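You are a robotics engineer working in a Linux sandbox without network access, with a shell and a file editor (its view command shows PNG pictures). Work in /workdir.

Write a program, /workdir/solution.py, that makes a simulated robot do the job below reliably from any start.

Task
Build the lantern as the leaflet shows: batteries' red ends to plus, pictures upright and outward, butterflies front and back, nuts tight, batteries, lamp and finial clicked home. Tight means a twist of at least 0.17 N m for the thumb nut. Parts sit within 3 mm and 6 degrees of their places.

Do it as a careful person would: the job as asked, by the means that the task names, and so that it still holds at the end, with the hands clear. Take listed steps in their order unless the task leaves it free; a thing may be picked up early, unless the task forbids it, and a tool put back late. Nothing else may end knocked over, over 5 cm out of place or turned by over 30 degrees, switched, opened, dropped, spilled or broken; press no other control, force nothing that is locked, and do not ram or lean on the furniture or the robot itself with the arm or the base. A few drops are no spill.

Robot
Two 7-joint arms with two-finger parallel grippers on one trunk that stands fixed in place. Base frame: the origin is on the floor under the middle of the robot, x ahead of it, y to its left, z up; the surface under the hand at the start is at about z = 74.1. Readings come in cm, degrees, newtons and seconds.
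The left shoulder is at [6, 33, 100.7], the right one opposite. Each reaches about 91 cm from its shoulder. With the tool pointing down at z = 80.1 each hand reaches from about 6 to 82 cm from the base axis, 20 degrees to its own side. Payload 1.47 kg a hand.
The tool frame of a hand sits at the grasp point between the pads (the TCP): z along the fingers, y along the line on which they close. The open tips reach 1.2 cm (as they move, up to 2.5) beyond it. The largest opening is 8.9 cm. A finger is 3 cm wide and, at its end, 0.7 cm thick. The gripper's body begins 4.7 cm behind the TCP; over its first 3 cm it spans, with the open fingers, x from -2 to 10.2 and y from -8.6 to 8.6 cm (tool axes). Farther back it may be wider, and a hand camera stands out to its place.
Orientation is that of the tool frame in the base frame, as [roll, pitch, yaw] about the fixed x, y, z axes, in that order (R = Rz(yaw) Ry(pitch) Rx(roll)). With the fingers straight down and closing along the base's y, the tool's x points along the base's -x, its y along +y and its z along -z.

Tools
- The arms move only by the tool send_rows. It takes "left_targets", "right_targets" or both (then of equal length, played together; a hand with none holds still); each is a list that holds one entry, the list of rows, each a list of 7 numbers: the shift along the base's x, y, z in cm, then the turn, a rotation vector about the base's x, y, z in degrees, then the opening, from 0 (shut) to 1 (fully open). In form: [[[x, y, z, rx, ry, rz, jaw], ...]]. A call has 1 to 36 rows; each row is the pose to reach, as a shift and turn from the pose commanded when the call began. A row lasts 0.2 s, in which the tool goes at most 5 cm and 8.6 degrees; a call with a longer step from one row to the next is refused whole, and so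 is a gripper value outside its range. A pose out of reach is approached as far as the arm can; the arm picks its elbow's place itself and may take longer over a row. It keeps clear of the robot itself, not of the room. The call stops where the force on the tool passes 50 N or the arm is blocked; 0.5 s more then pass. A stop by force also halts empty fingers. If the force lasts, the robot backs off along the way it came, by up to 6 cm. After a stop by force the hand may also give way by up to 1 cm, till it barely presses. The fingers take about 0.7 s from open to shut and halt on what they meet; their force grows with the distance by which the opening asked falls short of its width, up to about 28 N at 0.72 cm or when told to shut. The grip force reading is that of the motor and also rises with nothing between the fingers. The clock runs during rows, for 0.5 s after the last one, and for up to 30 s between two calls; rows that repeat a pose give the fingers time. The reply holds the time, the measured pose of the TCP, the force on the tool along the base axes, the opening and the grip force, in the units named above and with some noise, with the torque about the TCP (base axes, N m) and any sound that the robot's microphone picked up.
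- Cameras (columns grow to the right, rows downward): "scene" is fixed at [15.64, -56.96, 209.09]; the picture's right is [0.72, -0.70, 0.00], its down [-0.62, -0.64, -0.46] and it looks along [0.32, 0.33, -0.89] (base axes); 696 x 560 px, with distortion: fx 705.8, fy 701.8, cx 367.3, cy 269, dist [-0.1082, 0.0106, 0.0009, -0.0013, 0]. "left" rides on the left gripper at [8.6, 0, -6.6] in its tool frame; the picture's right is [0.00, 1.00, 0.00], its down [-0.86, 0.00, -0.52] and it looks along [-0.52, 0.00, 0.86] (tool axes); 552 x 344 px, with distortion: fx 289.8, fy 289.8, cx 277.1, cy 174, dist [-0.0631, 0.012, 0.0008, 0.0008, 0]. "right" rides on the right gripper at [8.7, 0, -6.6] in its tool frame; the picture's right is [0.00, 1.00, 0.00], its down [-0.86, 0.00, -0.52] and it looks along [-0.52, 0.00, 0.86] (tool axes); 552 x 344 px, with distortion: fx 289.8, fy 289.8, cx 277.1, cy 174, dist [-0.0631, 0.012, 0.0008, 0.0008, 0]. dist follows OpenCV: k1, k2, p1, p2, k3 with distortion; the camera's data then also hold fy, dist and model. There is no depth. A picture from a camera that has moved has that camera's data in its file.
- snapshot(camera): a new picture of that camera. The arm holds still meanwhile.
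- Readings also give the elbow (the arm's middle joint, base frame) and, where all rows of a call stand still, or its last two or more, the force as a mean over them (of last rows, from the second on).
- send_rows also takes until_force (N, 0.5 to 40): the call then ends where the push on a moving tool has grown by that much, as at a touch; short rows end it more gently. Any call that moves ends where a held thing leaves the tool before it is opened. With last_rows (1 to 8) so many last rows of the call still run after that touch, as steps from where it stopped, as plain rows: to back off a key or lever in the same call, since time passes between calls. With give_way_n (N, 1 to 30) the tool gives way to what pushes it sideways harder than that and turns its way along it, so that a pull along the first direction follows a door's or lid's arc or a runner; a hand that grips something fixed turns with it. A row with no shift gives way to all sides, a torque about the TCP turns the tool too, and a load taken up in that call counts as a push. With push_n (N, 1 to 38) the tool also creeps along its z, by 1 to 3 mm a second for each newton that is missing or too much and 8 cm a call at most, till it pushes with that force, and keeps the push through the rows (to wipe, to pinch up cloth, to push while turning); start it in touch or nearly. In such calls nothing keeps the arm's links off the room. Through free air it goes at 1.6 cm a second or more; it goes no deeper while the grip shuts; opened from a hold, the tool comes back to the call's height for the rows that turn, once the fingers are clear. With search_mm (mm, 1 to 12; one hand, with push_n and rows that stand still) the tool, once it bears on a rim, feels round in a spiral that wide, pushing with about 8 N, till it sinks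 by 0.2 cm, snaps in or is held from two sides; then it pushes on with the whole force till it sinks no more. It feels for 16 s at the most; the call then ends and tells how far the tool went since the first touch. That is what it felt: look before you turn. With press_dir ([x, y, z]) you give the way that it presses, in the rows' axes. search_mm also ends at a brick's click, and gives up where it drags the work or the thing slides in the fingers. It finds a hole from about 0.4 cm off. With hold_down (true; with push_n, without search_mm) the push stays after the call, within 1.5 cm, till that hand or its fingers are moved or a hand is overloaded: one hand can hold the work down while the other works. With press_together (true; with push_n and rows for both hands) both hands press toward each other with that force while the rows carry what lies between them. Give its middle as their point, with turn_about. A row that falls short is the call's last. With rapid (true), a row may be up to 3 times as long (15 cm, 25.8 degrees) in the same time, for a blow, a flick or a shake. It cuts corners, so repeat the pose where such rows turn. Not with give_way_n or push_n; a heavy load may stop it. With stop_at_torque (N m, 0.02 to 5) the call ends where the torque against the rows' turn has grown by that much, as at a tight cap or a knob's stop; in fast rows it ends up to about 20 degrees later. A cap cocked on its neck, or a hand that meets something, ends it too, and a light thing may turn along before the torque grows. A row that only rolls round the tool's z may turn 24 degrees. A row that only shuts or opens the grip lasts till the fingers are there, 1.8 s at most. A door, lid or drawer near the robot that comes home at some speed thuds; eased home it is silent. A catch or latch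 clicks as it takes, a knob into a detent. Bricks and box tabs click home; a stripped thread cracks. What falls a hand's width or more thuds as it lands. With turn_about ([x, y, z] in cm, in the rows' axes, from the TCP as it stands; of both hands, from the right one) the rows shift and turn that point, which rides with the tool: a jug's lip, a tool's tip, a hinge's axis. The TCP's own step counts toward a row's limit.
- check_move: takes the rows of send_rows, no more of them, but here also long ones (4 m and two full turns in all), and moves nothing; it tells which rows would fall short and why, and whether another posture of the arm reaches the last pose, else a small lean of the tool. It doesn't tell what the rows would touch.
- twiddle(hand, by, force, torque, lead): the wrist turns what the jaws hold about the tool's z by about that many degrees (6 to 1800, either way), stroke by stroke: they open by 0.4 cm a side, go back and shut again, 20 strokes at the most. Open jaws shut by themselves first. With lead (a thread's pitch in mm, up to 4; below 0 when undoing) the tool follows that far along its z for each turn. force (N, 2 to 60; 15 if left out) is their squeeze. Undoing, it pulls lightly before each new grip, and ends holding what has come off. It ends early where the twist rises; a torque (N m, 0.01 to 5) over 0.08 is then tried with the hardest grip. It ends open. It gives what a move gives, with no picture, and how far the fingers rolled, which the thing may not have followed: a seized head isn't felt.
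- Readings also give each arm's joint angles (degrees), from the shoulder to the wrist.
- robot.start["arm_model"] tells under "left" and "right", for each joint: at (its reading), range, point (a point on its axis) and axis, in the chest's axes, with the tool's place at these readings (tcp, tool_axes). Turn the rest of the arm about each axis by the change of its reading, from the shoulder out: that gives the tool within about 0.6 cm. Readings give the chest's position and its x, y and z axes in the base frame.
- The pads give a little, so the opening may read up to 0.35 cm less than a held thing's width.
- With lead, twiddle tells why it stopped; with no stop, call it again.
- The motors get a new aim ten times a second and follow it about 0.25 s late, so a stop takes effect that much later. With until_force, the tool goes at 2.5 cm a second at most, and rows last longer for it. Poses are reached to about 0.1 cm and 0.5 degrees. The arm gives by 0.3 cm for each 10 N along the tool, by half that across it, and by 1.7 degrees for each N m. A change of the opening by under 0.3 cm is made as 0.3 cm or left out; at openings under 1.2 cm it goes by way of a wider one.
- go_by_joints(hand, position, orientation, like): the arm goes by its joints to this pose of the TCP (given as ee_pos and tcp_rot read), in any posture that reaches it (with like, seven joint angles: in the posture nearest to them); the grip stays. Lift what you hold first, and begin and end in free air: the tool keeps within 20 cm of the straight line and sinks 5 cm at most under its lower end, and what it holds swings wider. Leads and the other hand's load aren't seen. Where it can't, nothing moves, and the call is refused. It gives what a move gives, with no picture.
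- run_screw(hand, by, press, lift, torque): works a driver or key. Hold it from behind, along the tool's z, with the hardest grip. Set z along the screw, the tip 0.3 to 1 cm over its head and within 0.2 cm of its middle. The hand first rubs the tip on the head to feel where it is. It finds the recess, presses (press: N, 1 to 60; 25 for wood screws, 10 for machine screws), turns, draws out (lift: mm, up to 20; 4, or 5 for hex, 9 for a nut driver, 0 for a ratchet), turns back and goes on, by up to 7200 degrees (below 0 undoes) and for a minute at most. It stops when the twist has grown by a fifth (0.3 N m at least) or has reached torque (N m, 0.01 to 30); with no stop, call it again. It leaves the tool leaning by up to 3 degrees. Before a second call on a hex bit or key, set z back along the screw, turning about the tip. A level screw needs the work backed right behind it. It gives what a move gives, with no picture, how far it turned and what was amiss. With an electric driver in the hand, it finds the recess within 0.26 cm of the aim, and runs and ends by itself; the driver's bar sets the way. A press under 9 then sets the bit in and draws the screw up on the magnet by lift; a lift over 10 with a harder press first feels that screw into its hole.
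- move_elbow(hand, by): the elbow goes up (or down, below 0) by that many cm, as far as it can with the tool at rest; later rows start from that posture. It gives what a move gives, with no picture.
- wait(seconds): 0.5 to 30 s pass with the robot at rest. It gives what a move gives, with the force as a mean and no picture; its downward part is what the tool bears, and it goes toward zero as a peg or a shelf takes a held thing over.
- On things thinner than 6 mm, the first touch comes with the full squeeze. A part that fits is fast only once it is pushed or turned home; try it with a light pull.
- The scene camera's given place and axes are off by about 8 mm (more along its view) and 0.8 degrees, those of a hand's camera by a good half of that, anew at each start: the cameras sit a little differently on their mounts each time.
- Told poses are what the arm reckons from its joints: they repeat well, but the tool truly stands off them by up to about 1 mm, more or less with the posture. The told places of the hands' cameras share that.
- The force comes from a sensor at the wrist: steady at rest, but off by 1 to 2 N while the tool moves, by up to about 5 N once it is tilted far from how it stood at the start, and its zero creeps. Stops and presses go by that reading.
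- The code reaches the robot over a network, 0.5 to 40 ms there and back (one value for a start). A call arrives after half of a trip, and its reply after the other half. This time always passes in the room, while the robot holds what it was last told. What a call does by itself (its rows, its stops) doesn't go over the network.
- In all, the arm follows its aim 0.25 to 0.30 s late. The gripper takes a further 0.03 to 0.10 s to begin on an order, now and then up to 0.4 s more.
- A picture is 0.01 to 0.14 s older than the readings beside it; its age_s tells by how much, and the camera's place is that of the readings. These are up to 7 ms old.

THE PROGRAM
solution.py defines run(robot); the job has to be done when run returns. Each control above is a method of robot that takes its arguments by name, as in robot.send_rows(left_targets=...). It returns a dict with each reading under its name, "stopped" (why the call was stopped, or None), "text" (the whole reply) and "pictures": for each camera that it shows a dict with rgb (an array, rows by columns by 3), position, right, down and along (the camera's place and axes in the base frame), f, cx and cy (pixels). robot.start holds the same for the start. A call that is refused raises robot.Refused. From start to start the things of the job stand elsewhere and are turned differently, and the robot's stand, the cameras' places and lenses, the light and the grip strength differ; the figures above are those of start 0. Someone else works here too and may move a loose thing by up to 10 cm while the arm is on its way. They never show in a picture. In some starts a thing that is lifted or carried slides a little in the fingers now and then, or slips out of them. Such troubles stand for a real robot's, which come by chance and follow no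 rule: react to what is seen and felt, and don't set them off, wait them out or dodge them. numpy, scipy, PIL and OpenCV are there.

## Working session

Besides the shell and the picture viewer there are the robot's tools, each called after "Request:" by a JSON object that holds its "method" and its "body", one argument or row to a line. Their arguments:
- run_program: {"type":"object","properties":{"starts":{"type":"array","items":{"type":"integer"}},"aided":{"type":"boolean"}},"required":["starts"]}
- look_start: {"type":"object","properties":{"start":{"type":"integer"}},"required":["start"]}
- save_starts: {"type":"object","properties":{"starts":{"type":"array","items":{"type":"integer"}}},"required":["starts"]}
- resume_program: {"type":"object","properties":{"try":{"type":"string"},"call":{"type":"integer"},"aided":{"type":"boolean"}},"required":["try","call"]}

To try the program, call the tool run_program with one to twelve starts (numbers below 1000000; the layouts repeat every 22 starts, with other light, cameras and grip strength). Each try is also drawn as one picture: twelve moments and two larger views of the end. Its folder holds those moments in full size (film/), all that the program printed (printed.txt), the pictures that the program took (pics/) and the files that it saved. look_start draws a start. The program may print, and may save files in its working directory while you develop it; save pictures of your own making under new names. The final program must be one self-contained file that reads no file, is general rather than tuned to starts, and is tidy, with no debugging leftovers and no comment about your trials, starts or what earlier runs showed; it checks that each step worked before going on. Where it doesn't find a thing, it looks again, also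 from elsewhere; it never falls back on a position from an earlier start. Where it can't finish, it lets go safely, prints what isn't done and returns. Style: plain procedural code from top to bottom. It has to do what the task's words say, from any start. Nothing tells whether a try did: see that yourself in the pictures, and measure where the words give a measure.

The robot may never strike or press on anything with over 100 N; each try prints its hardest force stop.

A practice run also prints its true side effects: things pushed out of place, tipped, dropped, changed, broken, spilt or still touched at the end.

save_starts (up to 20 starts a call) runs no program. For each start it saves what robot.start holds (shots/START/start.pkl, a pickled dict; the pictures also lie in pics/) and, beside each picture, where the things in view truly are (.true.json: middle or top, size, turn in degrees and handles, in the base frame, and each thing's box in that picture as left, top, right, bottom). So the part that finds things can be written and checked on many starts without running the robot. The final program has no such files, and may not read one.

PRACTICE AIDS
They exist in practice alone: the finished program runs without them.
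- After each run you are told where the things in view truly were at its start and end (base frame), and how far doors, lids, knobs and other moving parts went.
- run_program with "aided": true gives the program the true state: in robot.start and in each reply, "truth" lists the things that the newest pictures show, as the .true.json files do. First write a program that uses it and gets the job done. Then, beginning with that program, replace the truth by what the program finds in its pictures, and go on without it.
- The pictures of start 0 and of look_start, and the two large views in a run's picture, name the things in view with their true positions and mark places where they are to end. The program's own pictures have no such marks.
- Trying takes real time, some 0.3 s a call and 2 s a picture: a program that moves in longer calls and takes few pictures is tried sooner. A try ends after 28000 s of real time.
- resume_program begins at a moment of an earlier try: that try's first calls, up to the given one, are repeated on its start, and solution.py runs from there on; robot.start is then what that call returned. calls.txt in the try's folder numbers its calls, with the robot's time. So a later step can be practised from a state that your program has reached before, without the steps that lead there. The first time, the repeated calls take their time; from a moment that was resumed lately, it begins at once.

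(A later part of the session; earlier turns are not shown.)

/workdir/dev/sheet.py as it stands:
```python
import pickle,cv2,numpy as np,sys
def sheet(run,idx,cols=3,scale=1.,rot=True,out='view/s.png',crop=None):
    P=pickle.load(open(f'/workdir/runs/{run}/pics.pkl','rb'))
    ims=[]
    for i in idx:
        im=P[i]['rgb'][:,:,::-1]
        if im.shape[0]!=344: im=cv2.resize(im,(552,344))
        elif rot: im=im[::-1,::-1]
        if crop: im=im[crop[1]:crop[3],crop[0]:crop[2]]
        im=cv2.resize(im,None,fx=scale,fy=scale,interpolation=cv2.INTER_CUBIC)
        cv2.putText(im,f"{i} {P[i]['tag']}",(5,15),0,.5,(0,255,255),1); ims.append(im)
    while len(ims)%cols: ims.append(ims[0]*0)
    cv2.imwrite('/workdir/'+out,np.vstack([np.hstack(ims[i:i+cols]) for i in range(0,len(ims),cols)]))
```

```bash
cd /workdir; sed -E 's/F \[.*open [0-9.]+ [0-9.]+//; s/right hand out of reach, approached as far as the arm can//' runs/005_start0/printed.txt | sed -n 1,32p | cut -c1-230
```

```text
base 5.0 [43.81, -11.56, 92.87] [-179.9, -31.4, 172.0]  [59.5, 23.2, -44.9, 100.2, 26.6, 94.3, -164.9] []
base 8.5 [35.68, -10.46, 92.82] [179.8, -0.1, 171.9]  [75.4, -19.9, -36.2, 139.8, -13.6, 57.2, -123.6] []
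base 12.3 [34.16, -6.33, 92.65] [-180.0, 9.7, 140.1]  [71.1, -14.0, -21.8, 137.8, -17.9, 56.6, -80.1] []
base 16.7 [40.0, -9.76, 92.37] [179.7, -10.0, 82.1]  [62.7, -14.5, -30.7, 139.8, 0.2, 46.1, -49.8] []
base 20.7 [41.55, 1.51, 91.36] [-179.9, 25.1, 81.8]  [68.7, 26.5, -22.7, 92.2, -4.3, 84.0, -34.2] []
base 24.9 [43.09, -8.23, 92.86] [179.9, 0.2, 40.1]  [63.5, -2.2, -29.4, 125.7, -1.5, 56.4, -5.2] []
base 29.0 [41.06, -11.15, 92.44] [-179.8, -10.1, -8.2]  [58.8, -14.0, -23.4, 139.8, -17.0, 46.8, 54.8] []
base 33.0 [42.5, -14.26, 92.78] [-179.9, -0.2, -50.0]  [51.7, -9.5, -23.6, 133.2, -4.8, 55.5, 81.0] []
base 37.1 [39.28, -14.68, 92.0] [180.0, 0.1, -97.8]  [47.9, -14.7, -18.5, 139.6, -5.5, 54.4, 131.1] []
base 40.9 [38.04, -23.53, 91.28] [179.8, 24.9, -98.1]  [44.7, -35.3, -41.5, 156.2, 2.2, 44.9, 104.1] []
nut 70.4 [54.37, -31.06, 78.62] [-180.0, -20.0, 150.0]  [35.1, 38.9, -43.4, 104.2, 35.9, 70.6, -175.3] []
nut 75.8 [52.04, -29.75, 79.91] [179.9, 15.0, 150.0]  [49.7, 13.6, -42.3, 141.2, -0.9, 16.8, -140.1] []
nut 81.9 [51.07, -30.99, 79.66] [-179.9, 4.9, 80.2]  [46.4, 18.3, -42.1, 131.0, 12.3, 37.3, -84.5] []
finial 88.3 [56.1, -42.48, 81.09] [179.9, -19.8, 149.9]  [6.3, 35.3, -23.8, 95.8, 19.3, 72.2, -175.1] []
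finial 93.6 [52.88, -40.71, 81.75] [179.9, 14.9, 150.0]  [14.0, 9.3, -22.1, 139.5, -6.6, 18.1, -151.5] []
finial 99.6 [53.49, -41.34, 81.82] [-179.7, 5.2, 80.2]  [15.9, 16.6, -24.6, 124.6, 2.5, 40.7, -89.9] []
roof 105.6 [61.07, -54.66, 84.28] [179.9, -20.2, 149.7]  [-17.7, 50.2, -8.6, 61.7, 8.7, 88.7, -175.9] []
roof 110.5 [56.9, -52.32, 84.28] [179.9, 15.1, 150.0]  [-11.6, 15.7, -8.8, 124.7, -0.4, 24.9, -169.4] []
roof 116.1 [58.94, -52.71, 84.6] [179.8, 4.9, 80.0]  [-7.5, 25.6, -12.8, 104.7, 0.9, 49.3, -99.6] []
lamp 120.3 [69.31, -44.93, 93.59] [-176.5, -12.8, 129.2]  [-12.8, 62.7, 0.2, 23.8, 5.0, 105.7, -141.4] [': row 1 (row 1: the arm is stretched; short by 1.8 cm and 4.0 degrees)']
lamp 124.0 [69.34, -39.51, 84.13] [-179.7, 14.7, 150.0]  [-10.9, 31.7, 7.4, 99.2, -17.2, 37.2, -142.3] []
lamp 129.6 [71.35, -39.83, 84.38] [179.9, 5.1, 80.0]  [-4.2, 44.5, -0.2, 72.8, -5.5, 63.2, -81.9] []
battery 137.3 [60.88, -17.51, 79.41] [-179.8, -20.1, 149.9]  [-2.7, 44.3, 18.5, 83.4, 0.5, 69.0, -137.7] []
battery 142.9 [58.04, -15.95, 80.35] [-180.0, 15.0, 150.1]  [7.1, 23.8, 14.1, 118.1, -32.4, 33.0, -104.0] []
frame 148.0 [72.91, -26.99, 84.65] [179.8, 0.0, 169.8]  [-4.4, 48.7, 15.6, 66.7, -12.6, 66.2, -158.6] []
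frame 151.7 [72.44, -27.34, 92.74] [179.3, -8.9, 158.2]  [1.1, 61.7, 8.2, 27.8, -2.5, 98.3, -152.9] [': row 1 (row 1: the arm is stretched; short by 0.9 cm and 2.0 degrees)']
shade 157.2 [59.18, -4.16, 87.52] [-179.7, 0.0, 170.1]  [8.8, 33.5, 25.1, 89.4, -15.8, 60.9, -132.1] []
shade 162.8 [60.71, -4.59, 87.62] [-179.9, -10.0, 90.2]  [11.6, 31.0, 16.0, 92.6, 1.1, 53.2, -65.7] []
rack 168.5 [67.22, -8.72, 90.51] [-180.0, 10.2, -172.2]  [2.1, 35.5, 27.1, 84.3, -22.2, 55.1, -152.9] []
rack 173.7 [69.04, -7.48, 91.24] [179.9, -0.2, 110.0]  [14.5, 48.7, 14.4, 55.4, -10.8, 76.9, -83.4] []
rack 179.0 [70.2, -11.15, 92.77] [-178.7, -6.0, 155.5]  [14.6, 65.3, 15.8, 21.9, -11.0, 98.7, -134.7] [': row 2 (row 2: the arm is stretched; short by 0.5 cm and 4.0 degrees)']
post 182.1 [65.06, -8.02, 93.92] [-177.9, -9.8, 161.0]  [22.0, 76.8, 14.8, -3.5, -9.9, 115.3, -138.3] [': row 1 (row 1: joint 4 at its end (1 is at the shoulder); short by 2.1 cm and 2.0 degrees)']
```

```bash
cd /workdir; python3 -c "
import sys;sys.path.insert(0,'dev')
from sheet import *
P=pickle.load(open('runs/005_start0/pics.pkl','rb'))
print([(i,p['tag']) for i,p in enumerate(P)])
sheet('005_start0',[10,11,12,13],2,2.6,crop=(96,60,456,330))
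"
```

```text
[(0, 'base'), (1, 'base'), (2, 'base'), (3, 'base'), (4, 'base'), (5, 'base'), (6, 'base'), (7, 'base'), (8, 'base'), (9, 'base'), (10, 'holder'), (11, 'holder'), (12, 'holder'), (13, 'holder'), (14, 'nut'), (15, 'nut'), (16, 'nut'), (17, 'finial'), (18, 'finial'), (19, 'finial'), (20, 'roof'), (21, 'roof'), (22, 'roof'), (23, 'lamp'), (24, 'lamp'), (25, 'lamp'), (26, 'battery'), (27, 'battery'), (28, 'frame'), (29, 'frame'), (30, 'shade'), (31, 'shade'), (32, 'rack'), (33, 'rack'), (34, 'rack'), (35, 'post'), (36, 'post'), (37, 'post'), (38, 'jaw1'), (39, 'jaw0.8'), (40, 'jaw0.6'), (41, 'jaw0.4'), (42, 'jaw0.25'), (43, 'jaw0.15'), (44, 'jaw0'), (45, 'jaw1'), (46, 'hand side'), (47, 'hand side shut'), (48, 'hand front shut'), (49, 'hand front .35'), (50, 'hand front open')]
```

View /workdir/view/s.png

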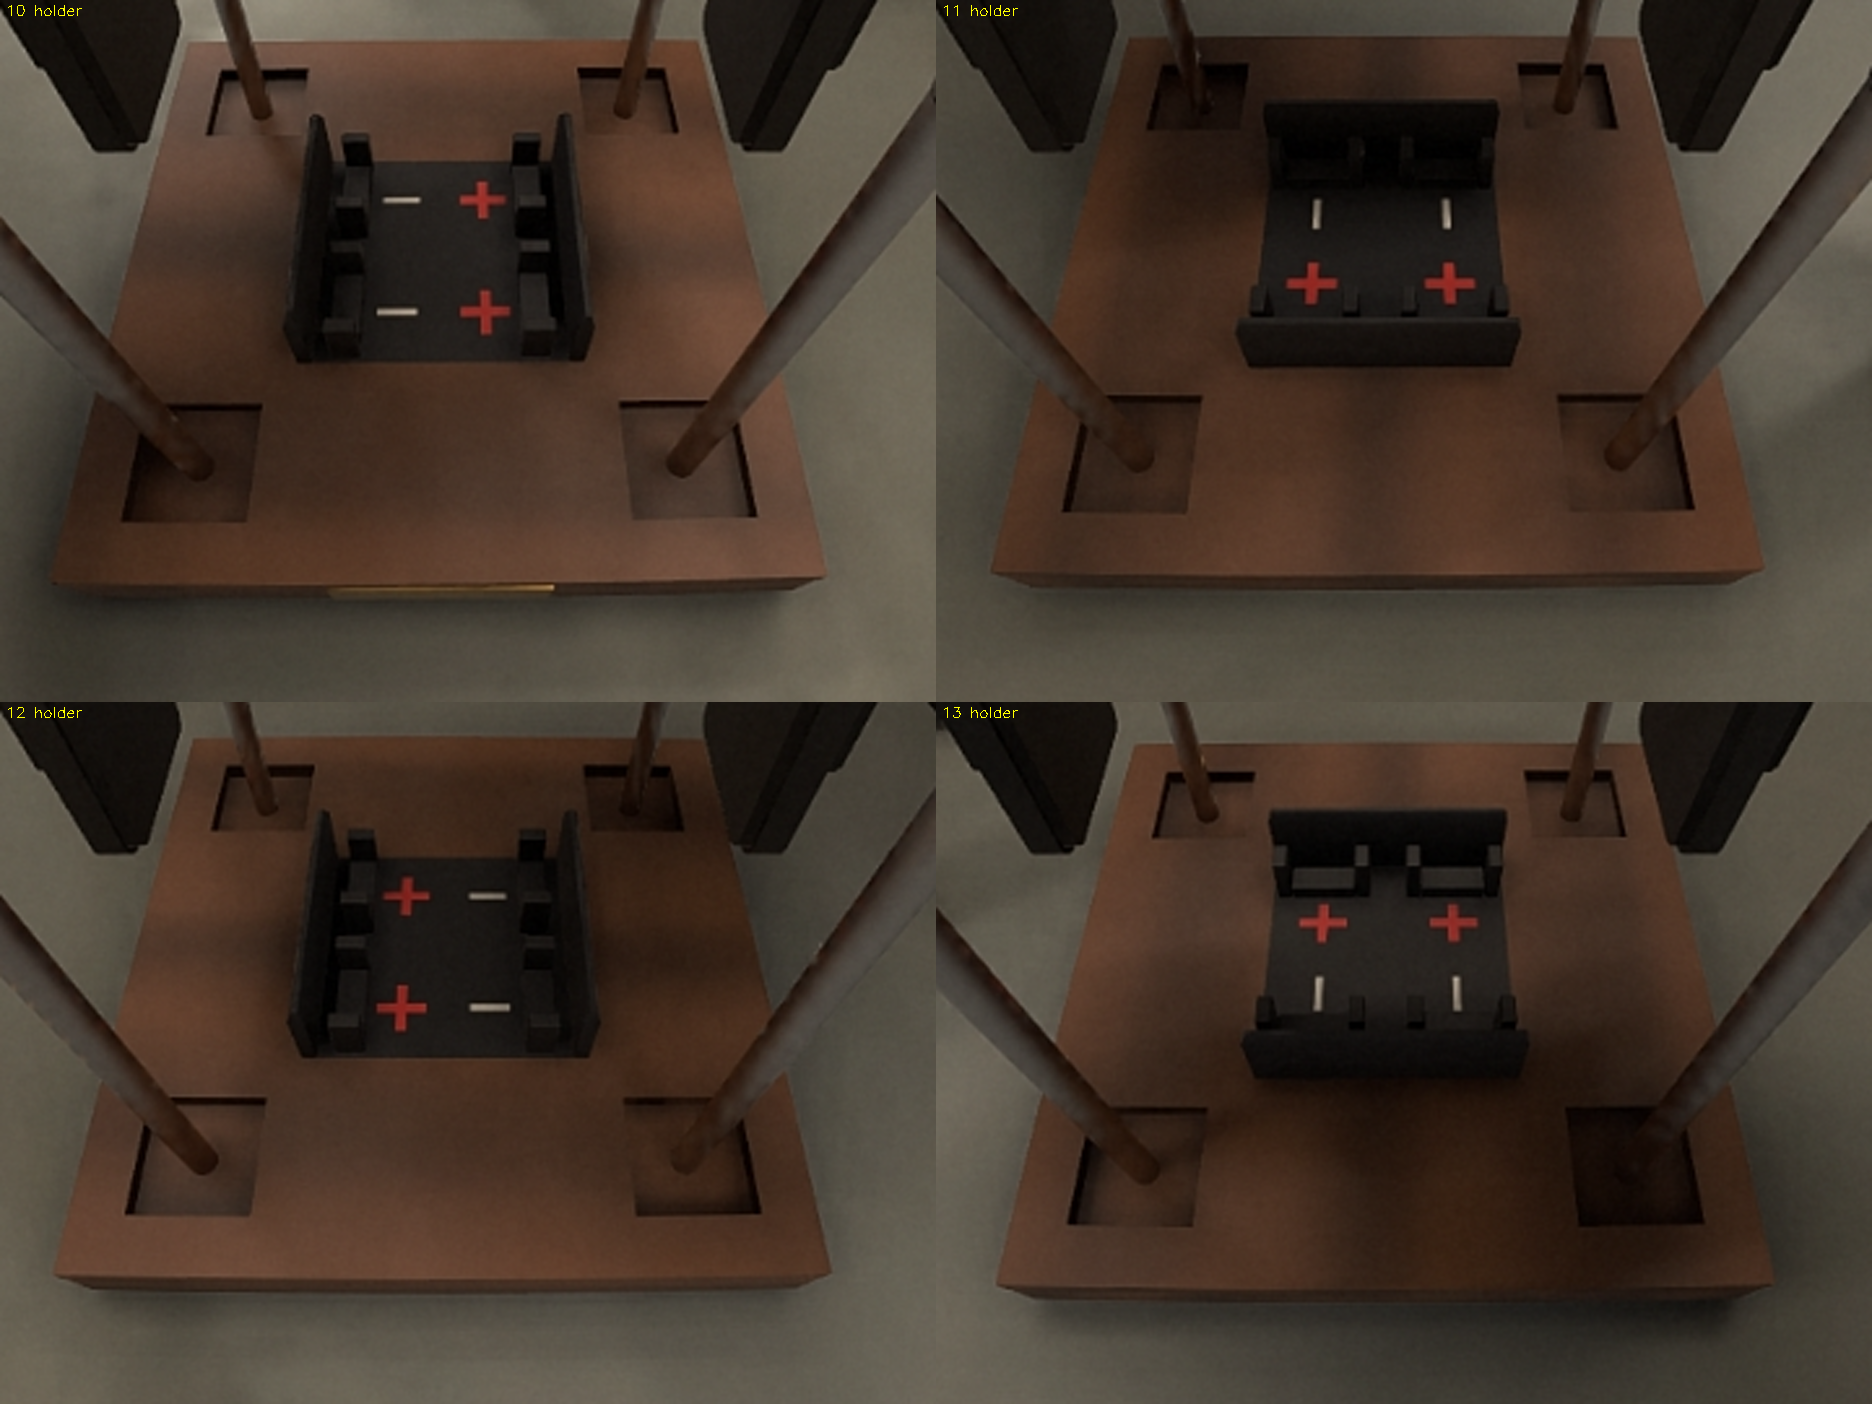

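```bash
cd /workdir; python3 -c "
import sys;sys.path.insert(0,'dev')
from sheet import *
sheet('005_start0',[46,47,48,49,50,44,42,41,33],3,1.2)
"
```

```text
(no output)
```

View /workdir/view/s.png

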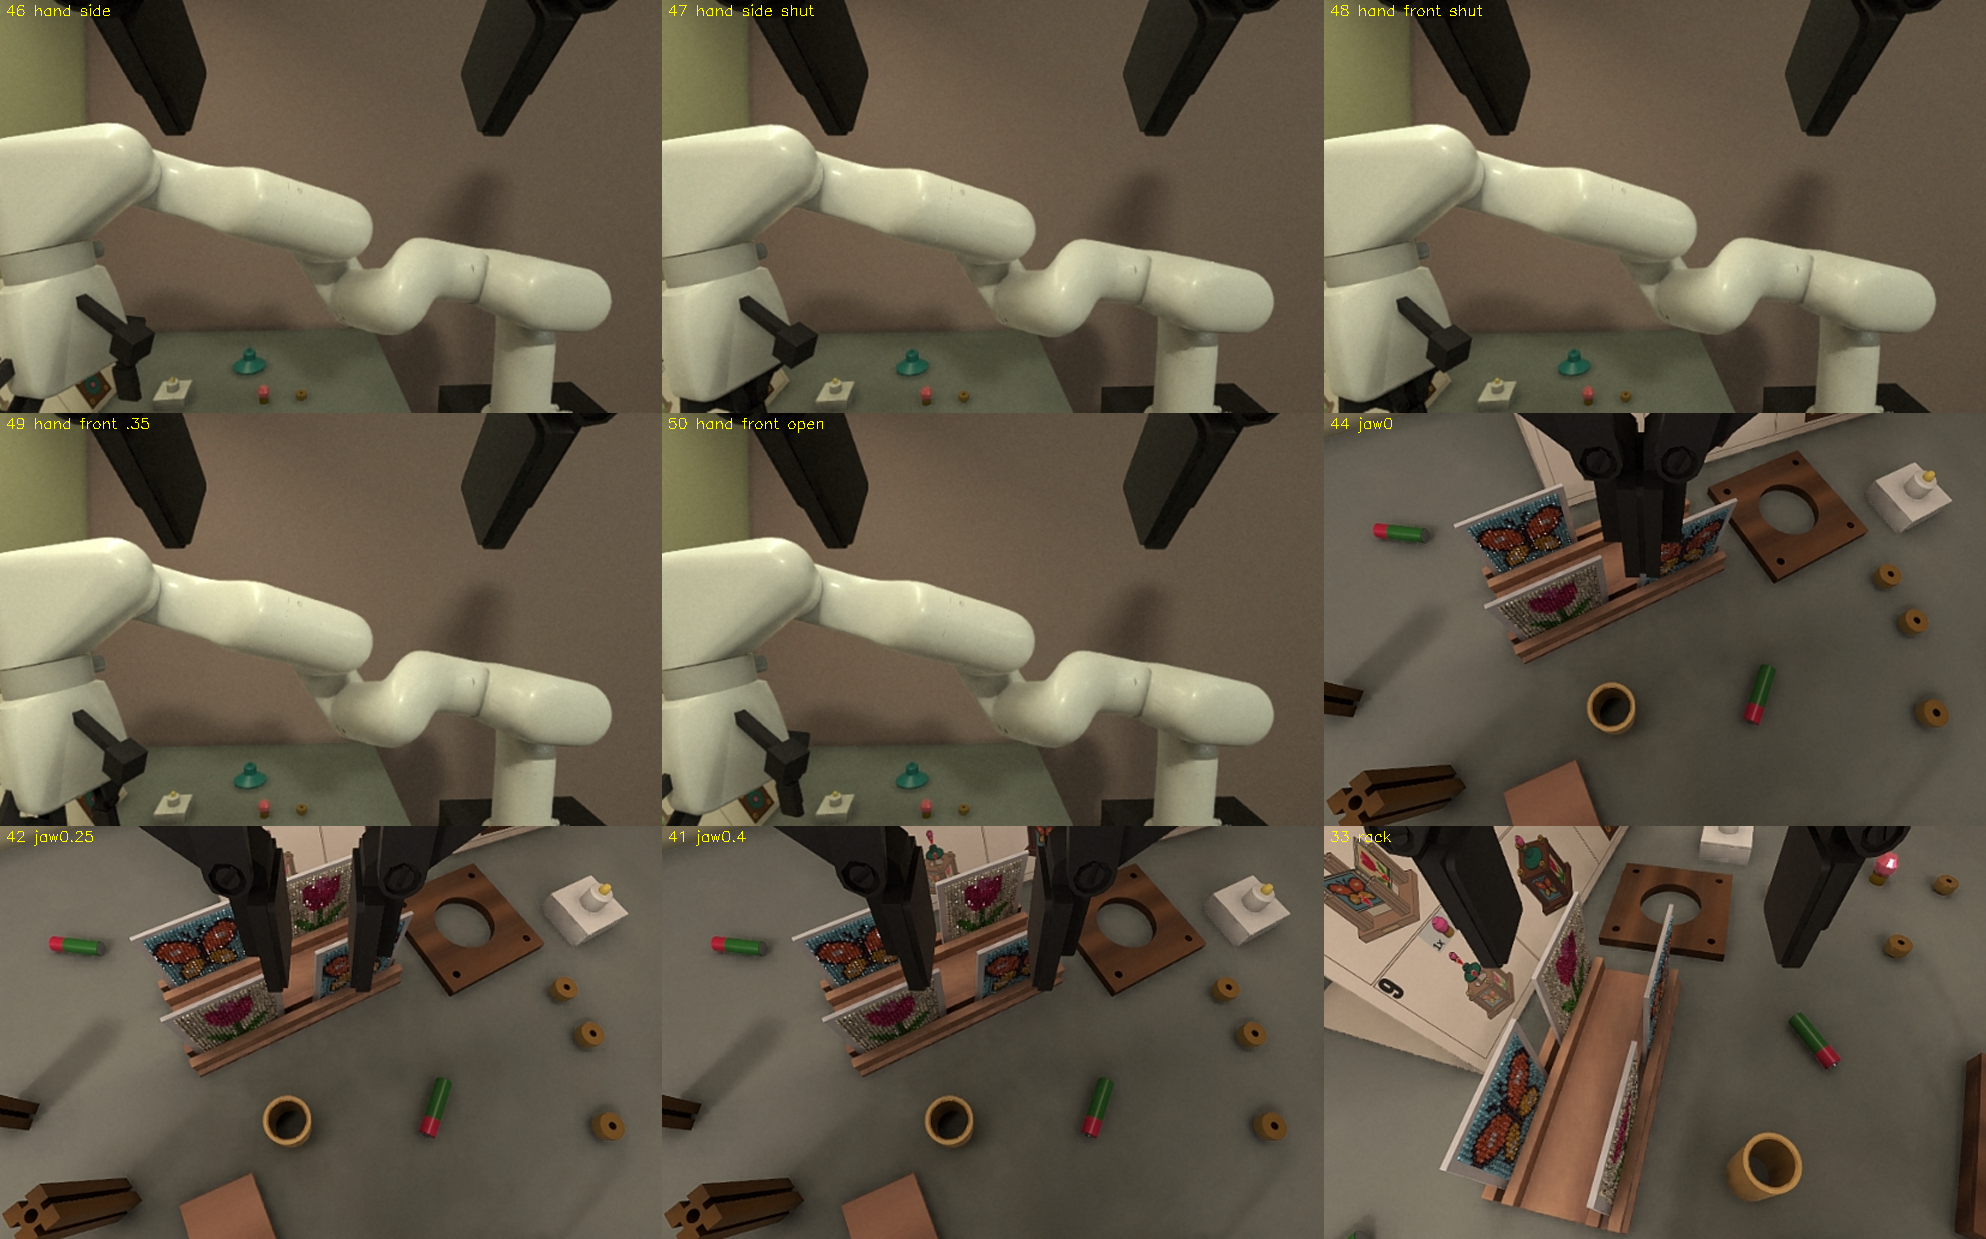

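```bash
cd /workdir; df -h . | tail -1; mkdir -p src
cat > src/10_basics.py <<'E'
"""Builds the lantern kit. Lengths are in cm, angles in degrees, poses are 4 x 4 matrices in the robot's base frame."""
import itertools

import cv2
import numpy as np
from scipy.spatial.transform import Rotation

HANDS = ("left", "right")
X, Y, Z = np.eye(3)


# ---------------------------------------------------------------- poses

def shift(x=0.0, y=0.0, z=0.0):
    pose = np.eye(4)
    pose[:3, 3] = x, y, z
    return pose


def spins(axis, angles):
    """Rotation matrices about one axis, one for each angle."""
    angles = np.radians(angles)[..., None, None]
    cross = np.array([[0, -axis[2], axis[1]], [axis[2], 0, -axis[0]], [-axis[1], axis[0], 0]])
    return np.eye(3) + np.sin(angles) * cross + (1 - np.cos(angles)) * (cross @ cross)


def turn(axis, angle):
    pose = np.eye(4)
    pose[:3, :3] = spins(axis, np.float64(angle))
    return pose


def from_step(step):
    """The pose for a shift and a rotation vector."""
    pose = shift(*step[:3])
    pose[:3, :3] = Rotation.from_rotvec(step[3:], degrees=True).as_matrix()
    return pose


def step_between(start, end):
    """The shift and the rotation vector, in base axes, that lead from one pose to another."""
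    rotation = Rotation.from_matrix(end[:3, :3] @ start[:3, :3].T)
    return np.r_[end[:3, 3] - start[:3, 3], rotation.as_rotvec(degrees=True)]


def stepped(pose, step):
    moved = from_step(step) @ pose
    moved[:3, 3] = pose[:3, 3] + step[:3]
    return moved


def inverse(pose):
    return np.linalg.inv(pose)


def apply(pose, points):
    return np.asarray(points) @ pose[:3, :3].T + pose[:3, 3]


def length(vectors):
    return np.linalg.norm(vectors, axis=-1)


def unit(vectors):
    return vectors / np.maximum(length(vectors), 1e-9)[..., None]


def heading(vector):
    return np.degrees(np.arctan2(vector[1], vector[0]))


def wrapped(angle, period=360):
    return (angle + period / 2) % period - period / 2


def lean(pose):
    """The angle between a pose's z and straight up."""
    return np.degrees(np.arccos(np.clip(pose[2, 2], -1, 1)))


# ---------------------------------------------------------------- arm kinematics

def read_arm(start, hand):
    model = start["arm_model"][hand]
    chest = np.array(start["chest position"], float)
    tool = shift(*(chest + model["tcp"]))
    tool[:3, :3] = Rotation.from_euler("xyz", start[hand + "_tcp_rot"], degrees=True).as_matrix()
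    return {"at": np.array(model["at"]), "range": np.array(model["range"]), "points": chest + model["point"],
            "axes": unit(np.array(model["axis"])), "tool": tool}


def arm_shape(arm, joints):
    """The places of the seven joints and the tool's pose in a posture."""
    link = np.eye(4)
    places = []
    for point, axis, angle in zip(arm["points"], arm["axes"], joints - arm["at"]):
        places.append(apply(link, point))
        link = link @ shift(*point) @ turn(axis, angle) @ shift(*-point)
    return np.array(places), link @ arm["tool"]


def angles_for_dot(fixed, axis, turned, value):
    """Both turns about axis after which turned has the given dot product with fixed (nan where there is none)."""
    along = (fixed @ axis) * (turned @ axis)
    cosine, sine = turned @ fixed - along, turned @ np.cross(fixed, axis)
    with np.errstate(invalid="ignore"):
        spread = np.arccos((value - along) / np.hypot(cosine, sine))
    return np.degrees([np.arctan2(sine, cosine) + spread, np.arctan2(sine, cosine) - spread])


def angle_about(axis, start, end):
    cosine = np.sum(start * end, -1) - (start @ axis) * (end @ axis)
    return np.degrees(np.arctan2(np.cross(start, end) @ axis, cosine))


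def postures(arm, pose):
    """The postures that reach a pose well inside the joints' ranges, the most relaxed first."""
    axes, at = arm["axes"], arm["at"]
    shoulder, elbow, wrist, flange = arm["points"][[0, 3, 4, 6]]
    last = pose @ inverse(arm["tool"])
    q7 = np.arange(-168.0, 169.0, 3.0) - at[6]
    link6 = last[:3, :3] @ spins(axes[6], -q7)
    back = shoulder - apply(last, flange) - link6 @ (wrist - flange)
    upper, fore = shoulder - elbow, wrist - elbow
    bends = angles_for_dot(upper, axes[3], fore, (upper @ upper + fore @ fore - length(back) ** 2) / 2)
    q4 = np.max(wrapped(bends + at[3] - 20) + 20, axis=0) - at[3]
    if not np.any(q4 + at[3] > 40):
        return np.zeros((0, 7))
    back6 = np.einsum("nij,ni->nj", link6, back)
    back4 = spins(axes[3], -q4) @ upper - fore
    found = []
    for q6 in angles_for_dot(axes[4], axes[5], back6, back4 @ axes[4]):
        q5 = angle_about(axes[4], np.einsum("nij,nj->ni", spins(axes[5], q6), back6), back4)
        link3 = link6 @ spins(axes[5], -q6) @ spins(axes[4], -q5) @ spins(axes[3], -q4)
        for q2 in angles_for_dot(axes[0], axes[1], axes[2], link3 @ axes[2] @ axes[0]):
            q1 = angle_about(axes[0], spins(axes[1], q2) @ axes[2], link3 @ axes[2])
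            q3 = angle_about(axes[2], axes[0] @ link3, axes[0] @ spins(axes[1], q2))
            found.append(wrapped(np.stack([q1, q2, q3, q4, q5, q6, q7], 1) + at))
    found = np.concatenate(found)
    inside = np.all((found > arm["range"][:, 0] + 6) & (found < arm["range"][:, 1] - 6), axis=1)
    found = found[inside & (found[:, 3] > 40) & (found[:, 3] < 160) & (np.abs(found[:, 2]) < 100)]
    return found[np.argsort(strain(found))]


def strain(joints):
    """How awkward a posture is: twisted links, a nearly straight elbow or a last joint near its end."""
    return ((joints[..., 2] / 45) ** 2 + (joints[..., 4] / 70) ** 2 + (np.maximum(60 - joints[..., 3], 0) / 20) ** 2
            + (np.maximum(np.abs(joints[..., 6]) - 150, 0) / 18) ** 2)

E
cat > dev/t_ik.py <<'E'
exec(open('src/10_basics.py').read())
import pickle,time
np.set_printoptions(precision=1,suppress=True,linewidth=200)
st=pickle.load(open('shots/0/start.pkl','rb'))
def P(p,r):
    T=shift(*p);T[:3,:3]=Rotation.from_euler('xyz',r,degrees=True).as_matrix();return T
a=read_arm(st,'right')
for p,r,q in (([41.55, 1.51, 91.36],[-179.9, 25.1, 81.8],[68.7, 26.5, -22.7, 92.2, -4.3, 84.0, -34.2]),([72.91, -26.99, 84.65],[179.8, 0.0, 169.8],[-4.4, 48.7, 15.6, 66.7, -12.6, 66.2, -158.6]),([38.04, -23.53, 91.28],[179.8, 24.9, -98.1],[44.7, -35.3, -41.5, 156.2, 2.2, 44.9, 104.1])):
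    T=P(p,r); print(step_between(T,arm_shape(a,np.array(q))[1]).round(2).tolist())
    t=time.time();Q=postures(a,T);print(time.time()-t,len(Q),Q[:2],Q[np.argmin(abs(Q-q).sum(1))],step_between(T,arm_shape(a,Q[0])[1]).round(2).tolist())
a=read_arm(st,'left');T=P(st['left_ee_pos'],st['left_tcp_rot']);Q=postures(a,T);print(Q[:3],step_between(T,arm_shape(a,Q[0])[1]))
E
python3 dev/t_ik.py
```

```text
/dev/vda        252G  1.6G   80G   2% /
[-0.04, -0.01, -0.08, -0.05, 0.04, -0.01]
0.0012505054473876953 37 [[ 47.4  25.    3.5  91.8 -14.   85.5 -27. ]
 [ 56.6  25.1  -7.8  92.  -10.   84.7 -30. ]] [ 65.3  25.9 -18.5  92.1  -6.   84.2 -33. ] [-0.0, -0.0, 0.0, -0.0, -0.0, -0.0]
[-0.03, 0.02, -0.01, -0.07, 0.09, -0.0]
0.0009329319000244141 19 [[  -3.9   48.5   14.7   66.8  -11.8   66.  -159. ]
 [  -8.4   49.8   22.4   66.5  -18.2   66.9 -156. ]] [  -3.9   48.5   14.7   66.8  -11.8   66.  -159. ] [-0.0, -0.0, 0.0, -0.0, -0.0, -0.0]
[-0.02, -0.02, 0.0, 0.05, 0.01, -0.01]
0.0009319782257080078 93 [[ 10.6 -26.6  -7.2 154.9  28.1  49.9  84. ]
 [  3.  -26.3   0.1 154.5  32.   51.5  81. ]] [ 45.7 -35.7 -42.5 156.2   1.1  44.8 105. ] [-0.0, -0.0, -0.0, 0.0, -0.0, -0.0]
[[  35.2   -6.2   -5.4  111.2   -0.6   74.9 -150. ]
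 [   2.5   -6.9   25.3  111.2    3.1   75.  -153. ]
 [  65.    -7.5  -33.4  111.2   -4.2   75.1 -147. ]] [-0.  0. -0. -0. -0. -0.]
```

```bash
cd /workdir; cat > dev/xlib.py <<'E'
import pickle, time
S={}
DOWN=turn(Y,180)
def tool(p,yaw=0,pitch=0): return shift(*p)@turn(Z,yaw)@turn(Y,-pitch)@DOWN
def init(robot):
    S['robot']=robot; S['last']=robot.start; S['pics']=[]
    for h in HANDS: S[h]=dict(jaw=min(1,robot.start[h+'_opening']/8.88),arm=read_arm(robot.start,h))
def pose(h):
    r=S['last']; T=shift(*r[h+'_ee_pos']); T[:3,:3]=Rotation.from_euler('xyz',r[h+'_tcp_rot'],degrees=True).as_matrix(); return T
def show(h,tag=''):
    r=S['last']; extra=[l for l in r['text'].split('\n') if not l.startswith(('left_','right_','chest','time_s')) and 'joints allow' not in l]
    print(tag,r['time_s'],r[h+'_ee_pos'],r[h+'_tcp_rot'],'F',r[h+'_force'],'T',r[h+'_wrist_torque'],'o',r[h+'_opening'],r[h+'_grip_force'],*extra)
def go(h,T=None,jaw=None,step=4.,ang=8.,hold=0,**kw):
    st=S[h]; jaw=st['jaw'] if jaw is None else jaw
    while True:
        d=np.zeros(6) if T is None else step_between(pose(h),T)
        n=max(1,int(np.ceil(max(length(d[:3])/step,length(d[3:])/ang)))); m=min(n,36-hold)
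        rows=[[*(d*i/n),jaw] for i in range(1,m+1)]; rows+=[rows[-1]]*hold
        r=S['robot'].send_rows(**{h+'_targets':[[[float(x) for x in row] for row in rows]]},**kw)
        S['last']=r; st['jaw']=jaw
        if r['stopped'] or 'out of reach' in r['text'] or m==n: return r
def by(h,x=0,y=0,z=0,**kw): return go(h,shift(x,y,z)@pose(h),**kw)
def swing(h,T):
    Q=postures(S[h]['arm'],T)
    if not len(Q): print('no ik'); return False
    try: S['last']=S['robot'].go_by_joints(hand=h,position=T[:3,3].tolist(),orientation=Rotation.from_matrix(T[:3,:3]).as_euler('xyz',degrees=True).tolist(),like=Q[0].tolist())
    except S['robot'].Refused as e: print('refused',e); return False
    print('   swing',S['last']['time_s'],Q[0].round().tolist(),(np.array(S['last'][h+'_joint angles'])-Q[0]).round().tolist(),step_between(pose(h),T).round(2).tolist())
    return True
def over(h,T,safe=94):
    c=pose(h)
    if c[2,3]<safe-.5: by(h,z=safe-c[2,3])
    if not swing(h,shift(z=max(0,safe-T[2,3]))@T): return False
    if T[2,3]<safe: go(h,T,step=2.5,hold=1)
    return True
def snap(h,tag=''):
    r=S['robot'].snapshot(camera=h); S['last']=r; pic=dict(r['pictures'][h]); pic['tag']=tag; pic['truth']=r.get('truth'); pic['hand']=h
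    pic['tools']={k:pose(k) for k in HANDS}; pic['openings']={k:r[k+'_opening'] for k in HANDS}
    S['pics'].append(pic); return pic
def save(): pickle.dump(S['pics'],open('pics.pkl','wb'))
CAMP=np.array([8.65,0,-6.6]); CAMA=np.array([-0.516,0,0.857])
def view(h,target,dist,yaw,pitch,tag=''):
    if over(h,tool(target,yaw,pitch)@shift(*(-CAMA*dist-CAMP))): return snap(h,tag)
E
cat src/10_basics.py dev/xlib.py > solution.py; cat >> solution.py <<'E'
def run(robot):
    init(robot)
    try: main()
    finally: save()
def main():
    swing('right',tool([42,-14,104],-0))
    view('left',[42,-14,111],30,-90,59,'hand side')
    go('right',jaw=0,hold=2); snap('left','side shut')
    swing('right',tool([42,-14,104],-90)); snap('left','front shut')
    for j in (.2,.35,.6,1):
        go('right',jaw=j); snap('left',f'front {j}')
    swing('right',tool([35,-40,104],-90))
    B=[39.8,-11,78]
    for yaw,pitch,d in ((-8,-20,25),(-98,15,26),(-188,0,24),(82,0,24)): view('left',B,d,yaw,pitch,'base')
    for yaw,pitch,d in ((0,-20,17),(-90,0,18),(100,15,18)): view('left',[47.6,11.7,81],d,yaw,pitch,'post')
    for yaw,pitch,d in ((0,-10,22),(-100,0,22)): view('left',[55,2,76],d,yaw,pitch,'tray')
    over('left',tool([40,26,84],60))
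    for j in (1,.8,.6,.4,.25,.15,0,1):
        go('left',jaw=j); snap('left',f'jaw{j}')
    by('left',z=15)
    view('right',[71,-11,77],21,8,15,'rack')
    view('right',[72,-14,77],21,70,15,'rack')
    go('right',jaw=0)
    over('right',tool([62,-22,78],-60)); by('right',z=-3,step=.1,until_force=4); show('right','table')
    by('right',z=1)
    over('right',tool([67,-15.5,77.2],98)); by('right',x=3.5,y=.5,step=.1,until_force=8); show('right','rack push'); snap('right','pushed')
    by('right',x=-2,jaw=0)
    by('right',z=17); go('right',jaw=.8)
    over('right',tool([39.8,-11,92],-98)); go('right',tool([39.8,-11,78.2],-98),step=.5,until_force=5); show('right','down')
    go('right',jaw=0); show('right','grip'); snap('right','base held')
    by('right',z=1,step=.5,hold=4); show('right','lifted')
    go('right',shift(0,-9,0)@pose('right')@turn(Z,40),step=1,hold=4); show('right','moved')
    by('right',z=-1,step=.2,hold=2); show('right','set'); go('right',jaw=.8); by('right',z=16)
E
```

```text
(no output)
```

Request:
{"method": "run_program", "body": {
  "starts": [0],
  "aided": true
}}

```text
start 0: the program crashed; ended at 7 s after 3 calls; force stops 0; side effects: none; picture: runs/006_start0/film.png
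truly, at the start (base frame, cm): lantern base middle [39.8, -11.0, 80.6], turned -8.0 degrees; amber shade middle [60.8, -4.4, 76.7], turned 40.0 degrees; grooved post middle [47.6, 11.7, 78.7], turned -132.0 degrees; grooved post middle [43.9, 1.9, 78.7], turned -79.0 degrees; grooved post middle [68.8, 16.2, 78.7], turned -118.0 degrees; grooved post middle [59.8, 9.3, 78.7], turned -66.0 degrees; butterfly panel middle [70.5, -13.4, 79.1], turned -82.0 degrees; tulip panel middle [69.0, -2.9, 79.1], turned -82.0 degrees; butterfly panel middle [75.6, -2.0, 79.1], turned -82.0 degrees; tulip panel middle [77.1, -12.5, 79.1], turned -82.0 degrees; top frame middle [74.0, -27.2, 74.6], turned -81.0 degrees; lantern roof middle [58.8, -53.4, 76.7], turned -139.0 degrees; battery middle [83.4, 9.9, 74.8], turned 63.0 degrees; battery middle [58.1, -16.0, 74.8], turned 137.0 degrees; lamp unit middle [71.3, -40.6, 76.5], turned 99.0 degrees; thumb nut middle [51.4, -29.4, 74.8], turned -73.0 degrees
truly, at the end (base frame, cm): lantern base middle [39.8, -11.0, 80.6], turned -8.0 degrees; amber shade middle [60.8, -4.4, 76.7], turned 40.0 degrees; grooved post middle [47.6, 11.7, 78.7], turned -132.0 degrees; grooved post middle [43.9, 1.9, 78.7], turned -79.0 degrees; grooved post middle [68.8, 16.2, 78.7], turned -118.0 degrees; grooved post middle [59.8, 9.3, 78.7], turned -66.0 degrees; butterfly panel middle [70.5, -13.4, 79.1], turned -82.0 degrees; tulip panel middle [69.0, -2.9, 79.1], turned -82.0 degrees; butterfly panel middle [75.6, -2.0, 79.1], turned -82.0 degrees; tulip panel middle [77.1, -12.5, 79.1], turned -82.0 degrees; top frame middle [74.0, -27.2, 74.6], turned -81.0 degrees; lantern roof middle [58.8, -53.4, 76.7], turned -139.0 degrees;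 battery middle [83.4, 9.9, 74.8], turned 63.0 degrees; battery middle [58.1, -16.0, 74.8], turned 137.0 degrees; lamp unit middle [71.3, -40.6, 76.5], turned 99.0 degrees; thumb nut middle [51.4, -29.4, 74.8], turned -73.0 degrees
   swing 1.6 [24.0, -14.0, 4.0, 120.0, 1.0, 74.0, -153.0] [0.0, 0.0, -0.0, -0.0, -0.0, 0.0, 0.0] [0.0, -0.01, -0.04, -0.0, -0.1, -0.0]
   swing 6.9 [18.0, -22.0, -4.0, 127.0, 60.0, 70.0, 84.0] [-2.0, 0.0, 1.0, 0.0, 0.0, 0.0, -0.0] [-0.02, -0.01, -0.02, 0.0, 0.1, -0.07]
Traceback (most recent call last):
  File "solution.py", line 195, in run
    try: main()
         ~~~~^^
  File "solution.py", line 199, in main
    view('left',[42,-14,111],30,-90,59,'hand side')
    ~~~~^^^^^^^^^^^^^^^^^^^^^^^^^^^^^^^^^^^^^^^^^^^
  File "solution.py", line 192, in view
    if over(h,tool(target,yaw,pitch)@shift(*(-CAMA*dist-CAMP))): return snap(h,tag)
                                                                        ~~~~^^^^^^^
  File "solution.py", line 187, in snap
    pic['tools']={k:pose(k) for k in HANDS}; pic['openings']={k:r[k+'_opening'] for k in HANDS}
                    ~~~~^^^
  File "solution.py", line 158, in pose
    r=S['last']; T=shift(*r[h+'_ee_pos']); T[:3,:3]=Rotation.from_euler('xyz',r[h+'_tcp_rot'],degrees=True).as_matrix(); return T
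                          ~^^^^^^^^^^^^^
KeyError: 'left_ee_pos'
```

```bash
cd /workdir; sed -i "s/r=S\['robot'\].snapshot(camera=h); S\['last'\]=r;/r=S['robot'].snapshot(camera=h);/" dev/xlib.py solution.py; sed -i "s/^    print('   swing'/    0 and print('   swing'/" dev/xlib.py solution.py
```

```text
(no output)
```

Request:
{"method": "run_program", "body": {
  "starts": [0],
  "aided": true
}}

```text
start 0: the program crashed; ended at 7 s after 3 calls; force stops 0; side effects: none; picture: runs/007_start0/film.png
truly, at the start (base frame, cm): lantern base middle [39.8, -11.0, 80.6], turned -8.0 degrees; amber shade middle [60.8, -4.4, 76.7], turned 40.0 degrees; grooved post middle [47.6, 11.7, 78.7], turned -132.0 degrees; grooved post middle [43.9, 1.9, 78.7], turned -79.0 degrees; grooved post middle [68.8, 16.2, 78.7], turned -118.0 degrees; grooved post middle [59.8, 9.3, 78.7], turned -66.0 degrees; butterfly panel middle [70.5, -13.4, 79.1], turned -82.0 degrees; tulip panel middle [69.0, -2.9, 79.1], turned -82.0 degrees; butterfly panel middle [75.6, -2.0, 79.1], turned -82.0 degrees; tulip panel middle [77.1, -12.5, 79.1], turned -82.0 degrees; top frame middle [74.0, -27.2, 74.6], turned -81.0 degrees; lantern roof middle [58.8, -53.4, 76.7], turned -139.0 degrees; battery middle [83.4, 9.9, 74.8], turned 63.0 degrees; battery middle [58.1, -16.0, 74.8], turned 137.0 degrees; lamp unit middle [71.3, -40.6, 76.5], turned 99.0 degrees; thumb nut middle [51.4, -29.4, 74.8], turned -73.0 degrees
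truly, at the end (base frame, cm): lantern base middle [39.8, -11.0, 80.6], turned -8.0 degrees; amber shade middle [60.8, -4.4, 76.7], turned 40.0 degrees; grooved post middle [47.6, 11.7, 78.7], turned -132.0 degrees; grooved post middle [43.9, 1.9, 78.7], turned -79.0 degrees; grooved post middle [68.8, 16.2, 78.7], turned -118.0 degrees; grooved post middle [59.8, 9.3, 78.7], turned -66.0 degrees; butterfly panel middle [70.5, -13.4, 79.1], turned -82.0 degrees; tulip panel middle [69.0, -2.9, 79.1], turned -82.0 degrees; butterfly panel middle [75.6, -2.0, 79.1], turned -82.0 degrees; tulip panel middle [77.1, -12.5, 79.1], turned -82.0 degrees; top frame middle [74.0, -27.2, 74.6], turned -81.0 degrees; lantern roof middle [58.8, -53.4, 76.7], turned -139.0 degrees; battery middle [83.4, 9.9, 74.8], turned 63.0 degrees; battery middle [58.1, -16.0, 74.8], turned 137.0 degrees; lamp unit middle [71.3, -40.6, 76.5], turned 99.0 degrees; thumb nut middle [51.4, -29.4, 74.8], turned -73.0 degrees
Traceback (most recent call last):
  File "solution.py", line 195, in run
    try: main()
         ~~~~^^
  File "solution.py", line 199, in main
    view('left',[42,-14,111],30,-90,59,'hand side')
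    ~~~~^^^^^^^^^^^^^^^^^^^^^^^^^^^^^^^^^^^^^^^^^^^
  File "solution.py", line 192, in view
    if over(h,tool(target,yaw,pitch)@shift(*(-CAMA*dist-CAMP))): return snap(h,tag)
                                                                        ~~~~^^^^^^^
  File "solution.py", line 187, in snap
    pic['tools']={k:pose(k) for k in HANDS}; pic['openings']={k:r[k+'_opening'] for k in HANDS}
                                                                ~^^^^^^^^^^^^^^
KeyError: 'left_opening'
```

```bash
cd /workdir; sed -i "s/{k:r\[k+'_opening'\] for k in HANDS}/{k:S['last'][k+'_opening'] for k in HANDS}/" dev/xlib.py solution.py; grep -n "openings" solution.py
```

```text
187:    pic['tools']={k:pose(k) for k in HANDS}; pic['openings']={k:S['last'][k+'_opening'] for k in HANDS}
```

Request:
{"method": "run_program", "body": {
  "starts": [0],
  "aided": true
}}

```text
start 0: the program ran to its end; ended at 157 s after 102 calls; force stops 0; side effects: none; picture: runs/008_start0/film.png
truly, at the start (base frame, cm): lantern base middle [39.8, -11.0, 80.6], turned -8.0 degrees; amber shade middle [60.8, -4.4, 76.7], turned 40.0 degrees; grooved post middle [47.6, 11.7, 78.7], turned -132.0 degrees; grooved post middle [43.9, 1.9, 78.7], turned -79.0 degrees; grooved post middle [68.8, 16.2, 78.7], turned -118.0 degrees; grooved post middle [59.8, 9.3, 78.7], turned -66.0 degrees; butterfly panel middle [70.5, -13.4, 79.1], turned -82.0 degrees; tulip panel middle [69.0, -2.9, 79.1], turned -82.0 degrees; butterfly panel middle [75.6, -2.0, 79.1], turned -82.0 degrees; tulip panel middle [77.1, -12.5, 79.1], turned -82.0 degrees; top frame middle [74.0, -27.2, 74.6], turned -81.0 degrees; lantern roof middle [58.8, -53.4, 76.7], turned -139.0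 degrees; battery middle [83.4, 9.9, 74.8], turned 63.0 degrees; battery middle [58.1, -16.0, 74.8], turned 137.0 degrees; lamp unit middle [71.3, -40.6, 76.5], turned 99.0 degrees; thumb nut middle [51.4, -29.4, 74.8], turned -73.0 degrees
truly, at the end (base frame, cm): lantern base middle [39.9, -20.1, 80.6], turned -48.0 degrees; amber shade middle [60.8, -4.4, 76.7], turned 40.0 degrees; grooved post middle [47.6, 11.7, 78.7], turned -132.0 degrees; grooved post middle [43.9, 1.9, 78.7], turned -79.0 degrees; grooved post middle [68.8, 16.2, 78.7], turned -118.0 degrees; grooved post middle [59.8, 9.3, 78.7], turned -66.0 degrees; butterfly panel middle [70.7, -13.2, 79.1], turned -81.0 degrees; tulip panel middle [69.2, -2.9, 79.1], turned -81.0 degrees; butterfly panel middle [75.7, -1.9, 79.1], turned -81.0 degrees; tulip panel middle [77.3, -12.4, 79.1], turned -81.0 degrees; top frame middle [74.0, -27.2, 74.6], turned -81.0 degrees; lantern roof middle [58.8, -53.4, 76.7], turned -139.0 degrees; battery middle [83.4, 9.9, 74.8], turned 63.0 degrees; battery middle [58.1, -16.0, 74.8], turned 137.0 degrees; lamp unit middle [71.3, -40.6, 76.5], turned 99.0 degrees; thumb nut middle [51.4, -29.4, 74.8], turned -73.0 degrees
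table 117.9 [61.97, -21.95, 76.53] [180.0, 0.2, 120.1] F [0.2, -0.1, 0.4] T [0.0, 0.03, 0.0] o 0.0 19.2 stopped in row 18 (right hand): the force on the tool changed by as much as was asked; the commanded pose now lies on the row's line, as far along as the tool got
rack push 131.1 [69.42, -15.13, 79.76] [-175.3, 0.3, -82.3] F [-2.3, -0.6, 4.2] T [0.0, -0.19, -0.01] o 0.0 19.1 stopped in row 17 (right hand): the force on the tool changed by as much as was asked; the commanded pose now lies on the row's line, as far along as the tool got
down 145.7 [39.8, -11.04, 78.18] [179.8, 0.1, 81.8] F [0.5, -0.4, 0.3] T [0.06, 0.07, 0.01] o 7.13 0.1
grip 147.5 [39.77, -11.08, 78.21] [-179.8, -0.2, 81.9] F [-0.8, -1.3, 1.8] T [-0.23, -0.12, -0.11] o 5.73 27.7
lifted 149.3 [39.81, -11.01, 79.2] [-179.8, -0.2, 81.8] F [0.6, -0.2, -3.1] T [0.02, 0.08, -0.01] o 5.73 27.4
moved 152.4 [39.81, -20.06, 79.22] [-179.7, 0.1, 42.1] F [0.0, 0.1, -3.1] T [-0.02, 0.0, 0.0] o 5.73 27.8
set 154.4 [39.85, -20.06, 78.19] [-179.8, 0.0, 42.1] F [0.0, -0.3, -1.7] T [0.03, -0.07, 0.0] o 5.73 27.6
```

```bash
cd /workdir
python3 -c "
import sys;sys.path.insert(0,'dev')
from sheet import *
P=pickle.load(open('runs/008_start0/pics.pkl','rb'))
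print([(i,p['tag']) for i,p in enumerate(P)])
exec(open('src/10_basics.py').read())
ims=[]
for i in (1,2,4,6):
    p=P[i];T=p['tools']['right']
    a,b=np.meshgrid(np.arange(-11,11,.045),np.arange(-24,4,.045))
    pts=np.stack([a,0*a,b] if i<2 else [0*a,a,b],-1)
    c=(apply(T,pts)-p['position'])@np.array([p['right'],p['down'],p['along']]).T
    n=c[...,:2]/c[...,2:];r2=(n**2).sum(-1,keepdims=True);n=n*(1+p['dist'][0]*r2+p['dist'][1]*r2*r2)
    uv=(n*p['f']+[p['cx'],p['cy']]).astype('f4')
    im=cv2.remap(p['rgb'][:,:,::-1],uv[...,0],uv[...,1],cv2.INTER_CUBIC)
    im=(255*(im/255)**.6).astype('u1')
    for k in range(-10,11,2): x=int((k+11)/.045);cv2.line(im,(x,0),(x,999),(0,200,200) if k else (0,0,255),1);cv2.putText(im,str(k),(x,12),0,.4,(255,0,0))
    for k in range(-22,4,2): y=int((k+24)/.045);cv2.line(im,(0,y),(999,y),(0,200,200) if k else (0,0,255),1);cv2.putText(im,str(k),(0,y),0,.4,(255,0,0))
    ims.append(im)
cv2.imwrite('view/s.png',np.hstack(ims))
"
```

```text
[(0, 'hand side'), (1, 'side shut'), (2, 'front shut'), (3, 'front 0.2'), (4, 'front 0.35'), (5, 'front 0.6'), (6, 'front 1'), (7, 'base'), (8, 'base'), (9, 'base'), (10, 'base'), (11, 'post'), (12, 'post'), (13, 'post'), (14, 'tray'), (15, 'tray'), (16, 'jaw1'), (17, 'jaw0.8'), (18, 'jaw0.6'), (19, 'jaw0.4'), (20, 'jaw0.25'), (21, 'jaw0.15'), (22, 'jaw0'), (23, 'jaw1'), (24, 'rack'), (25, 'rack'), (26, 'pushed'), (27, 'base held')]
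```

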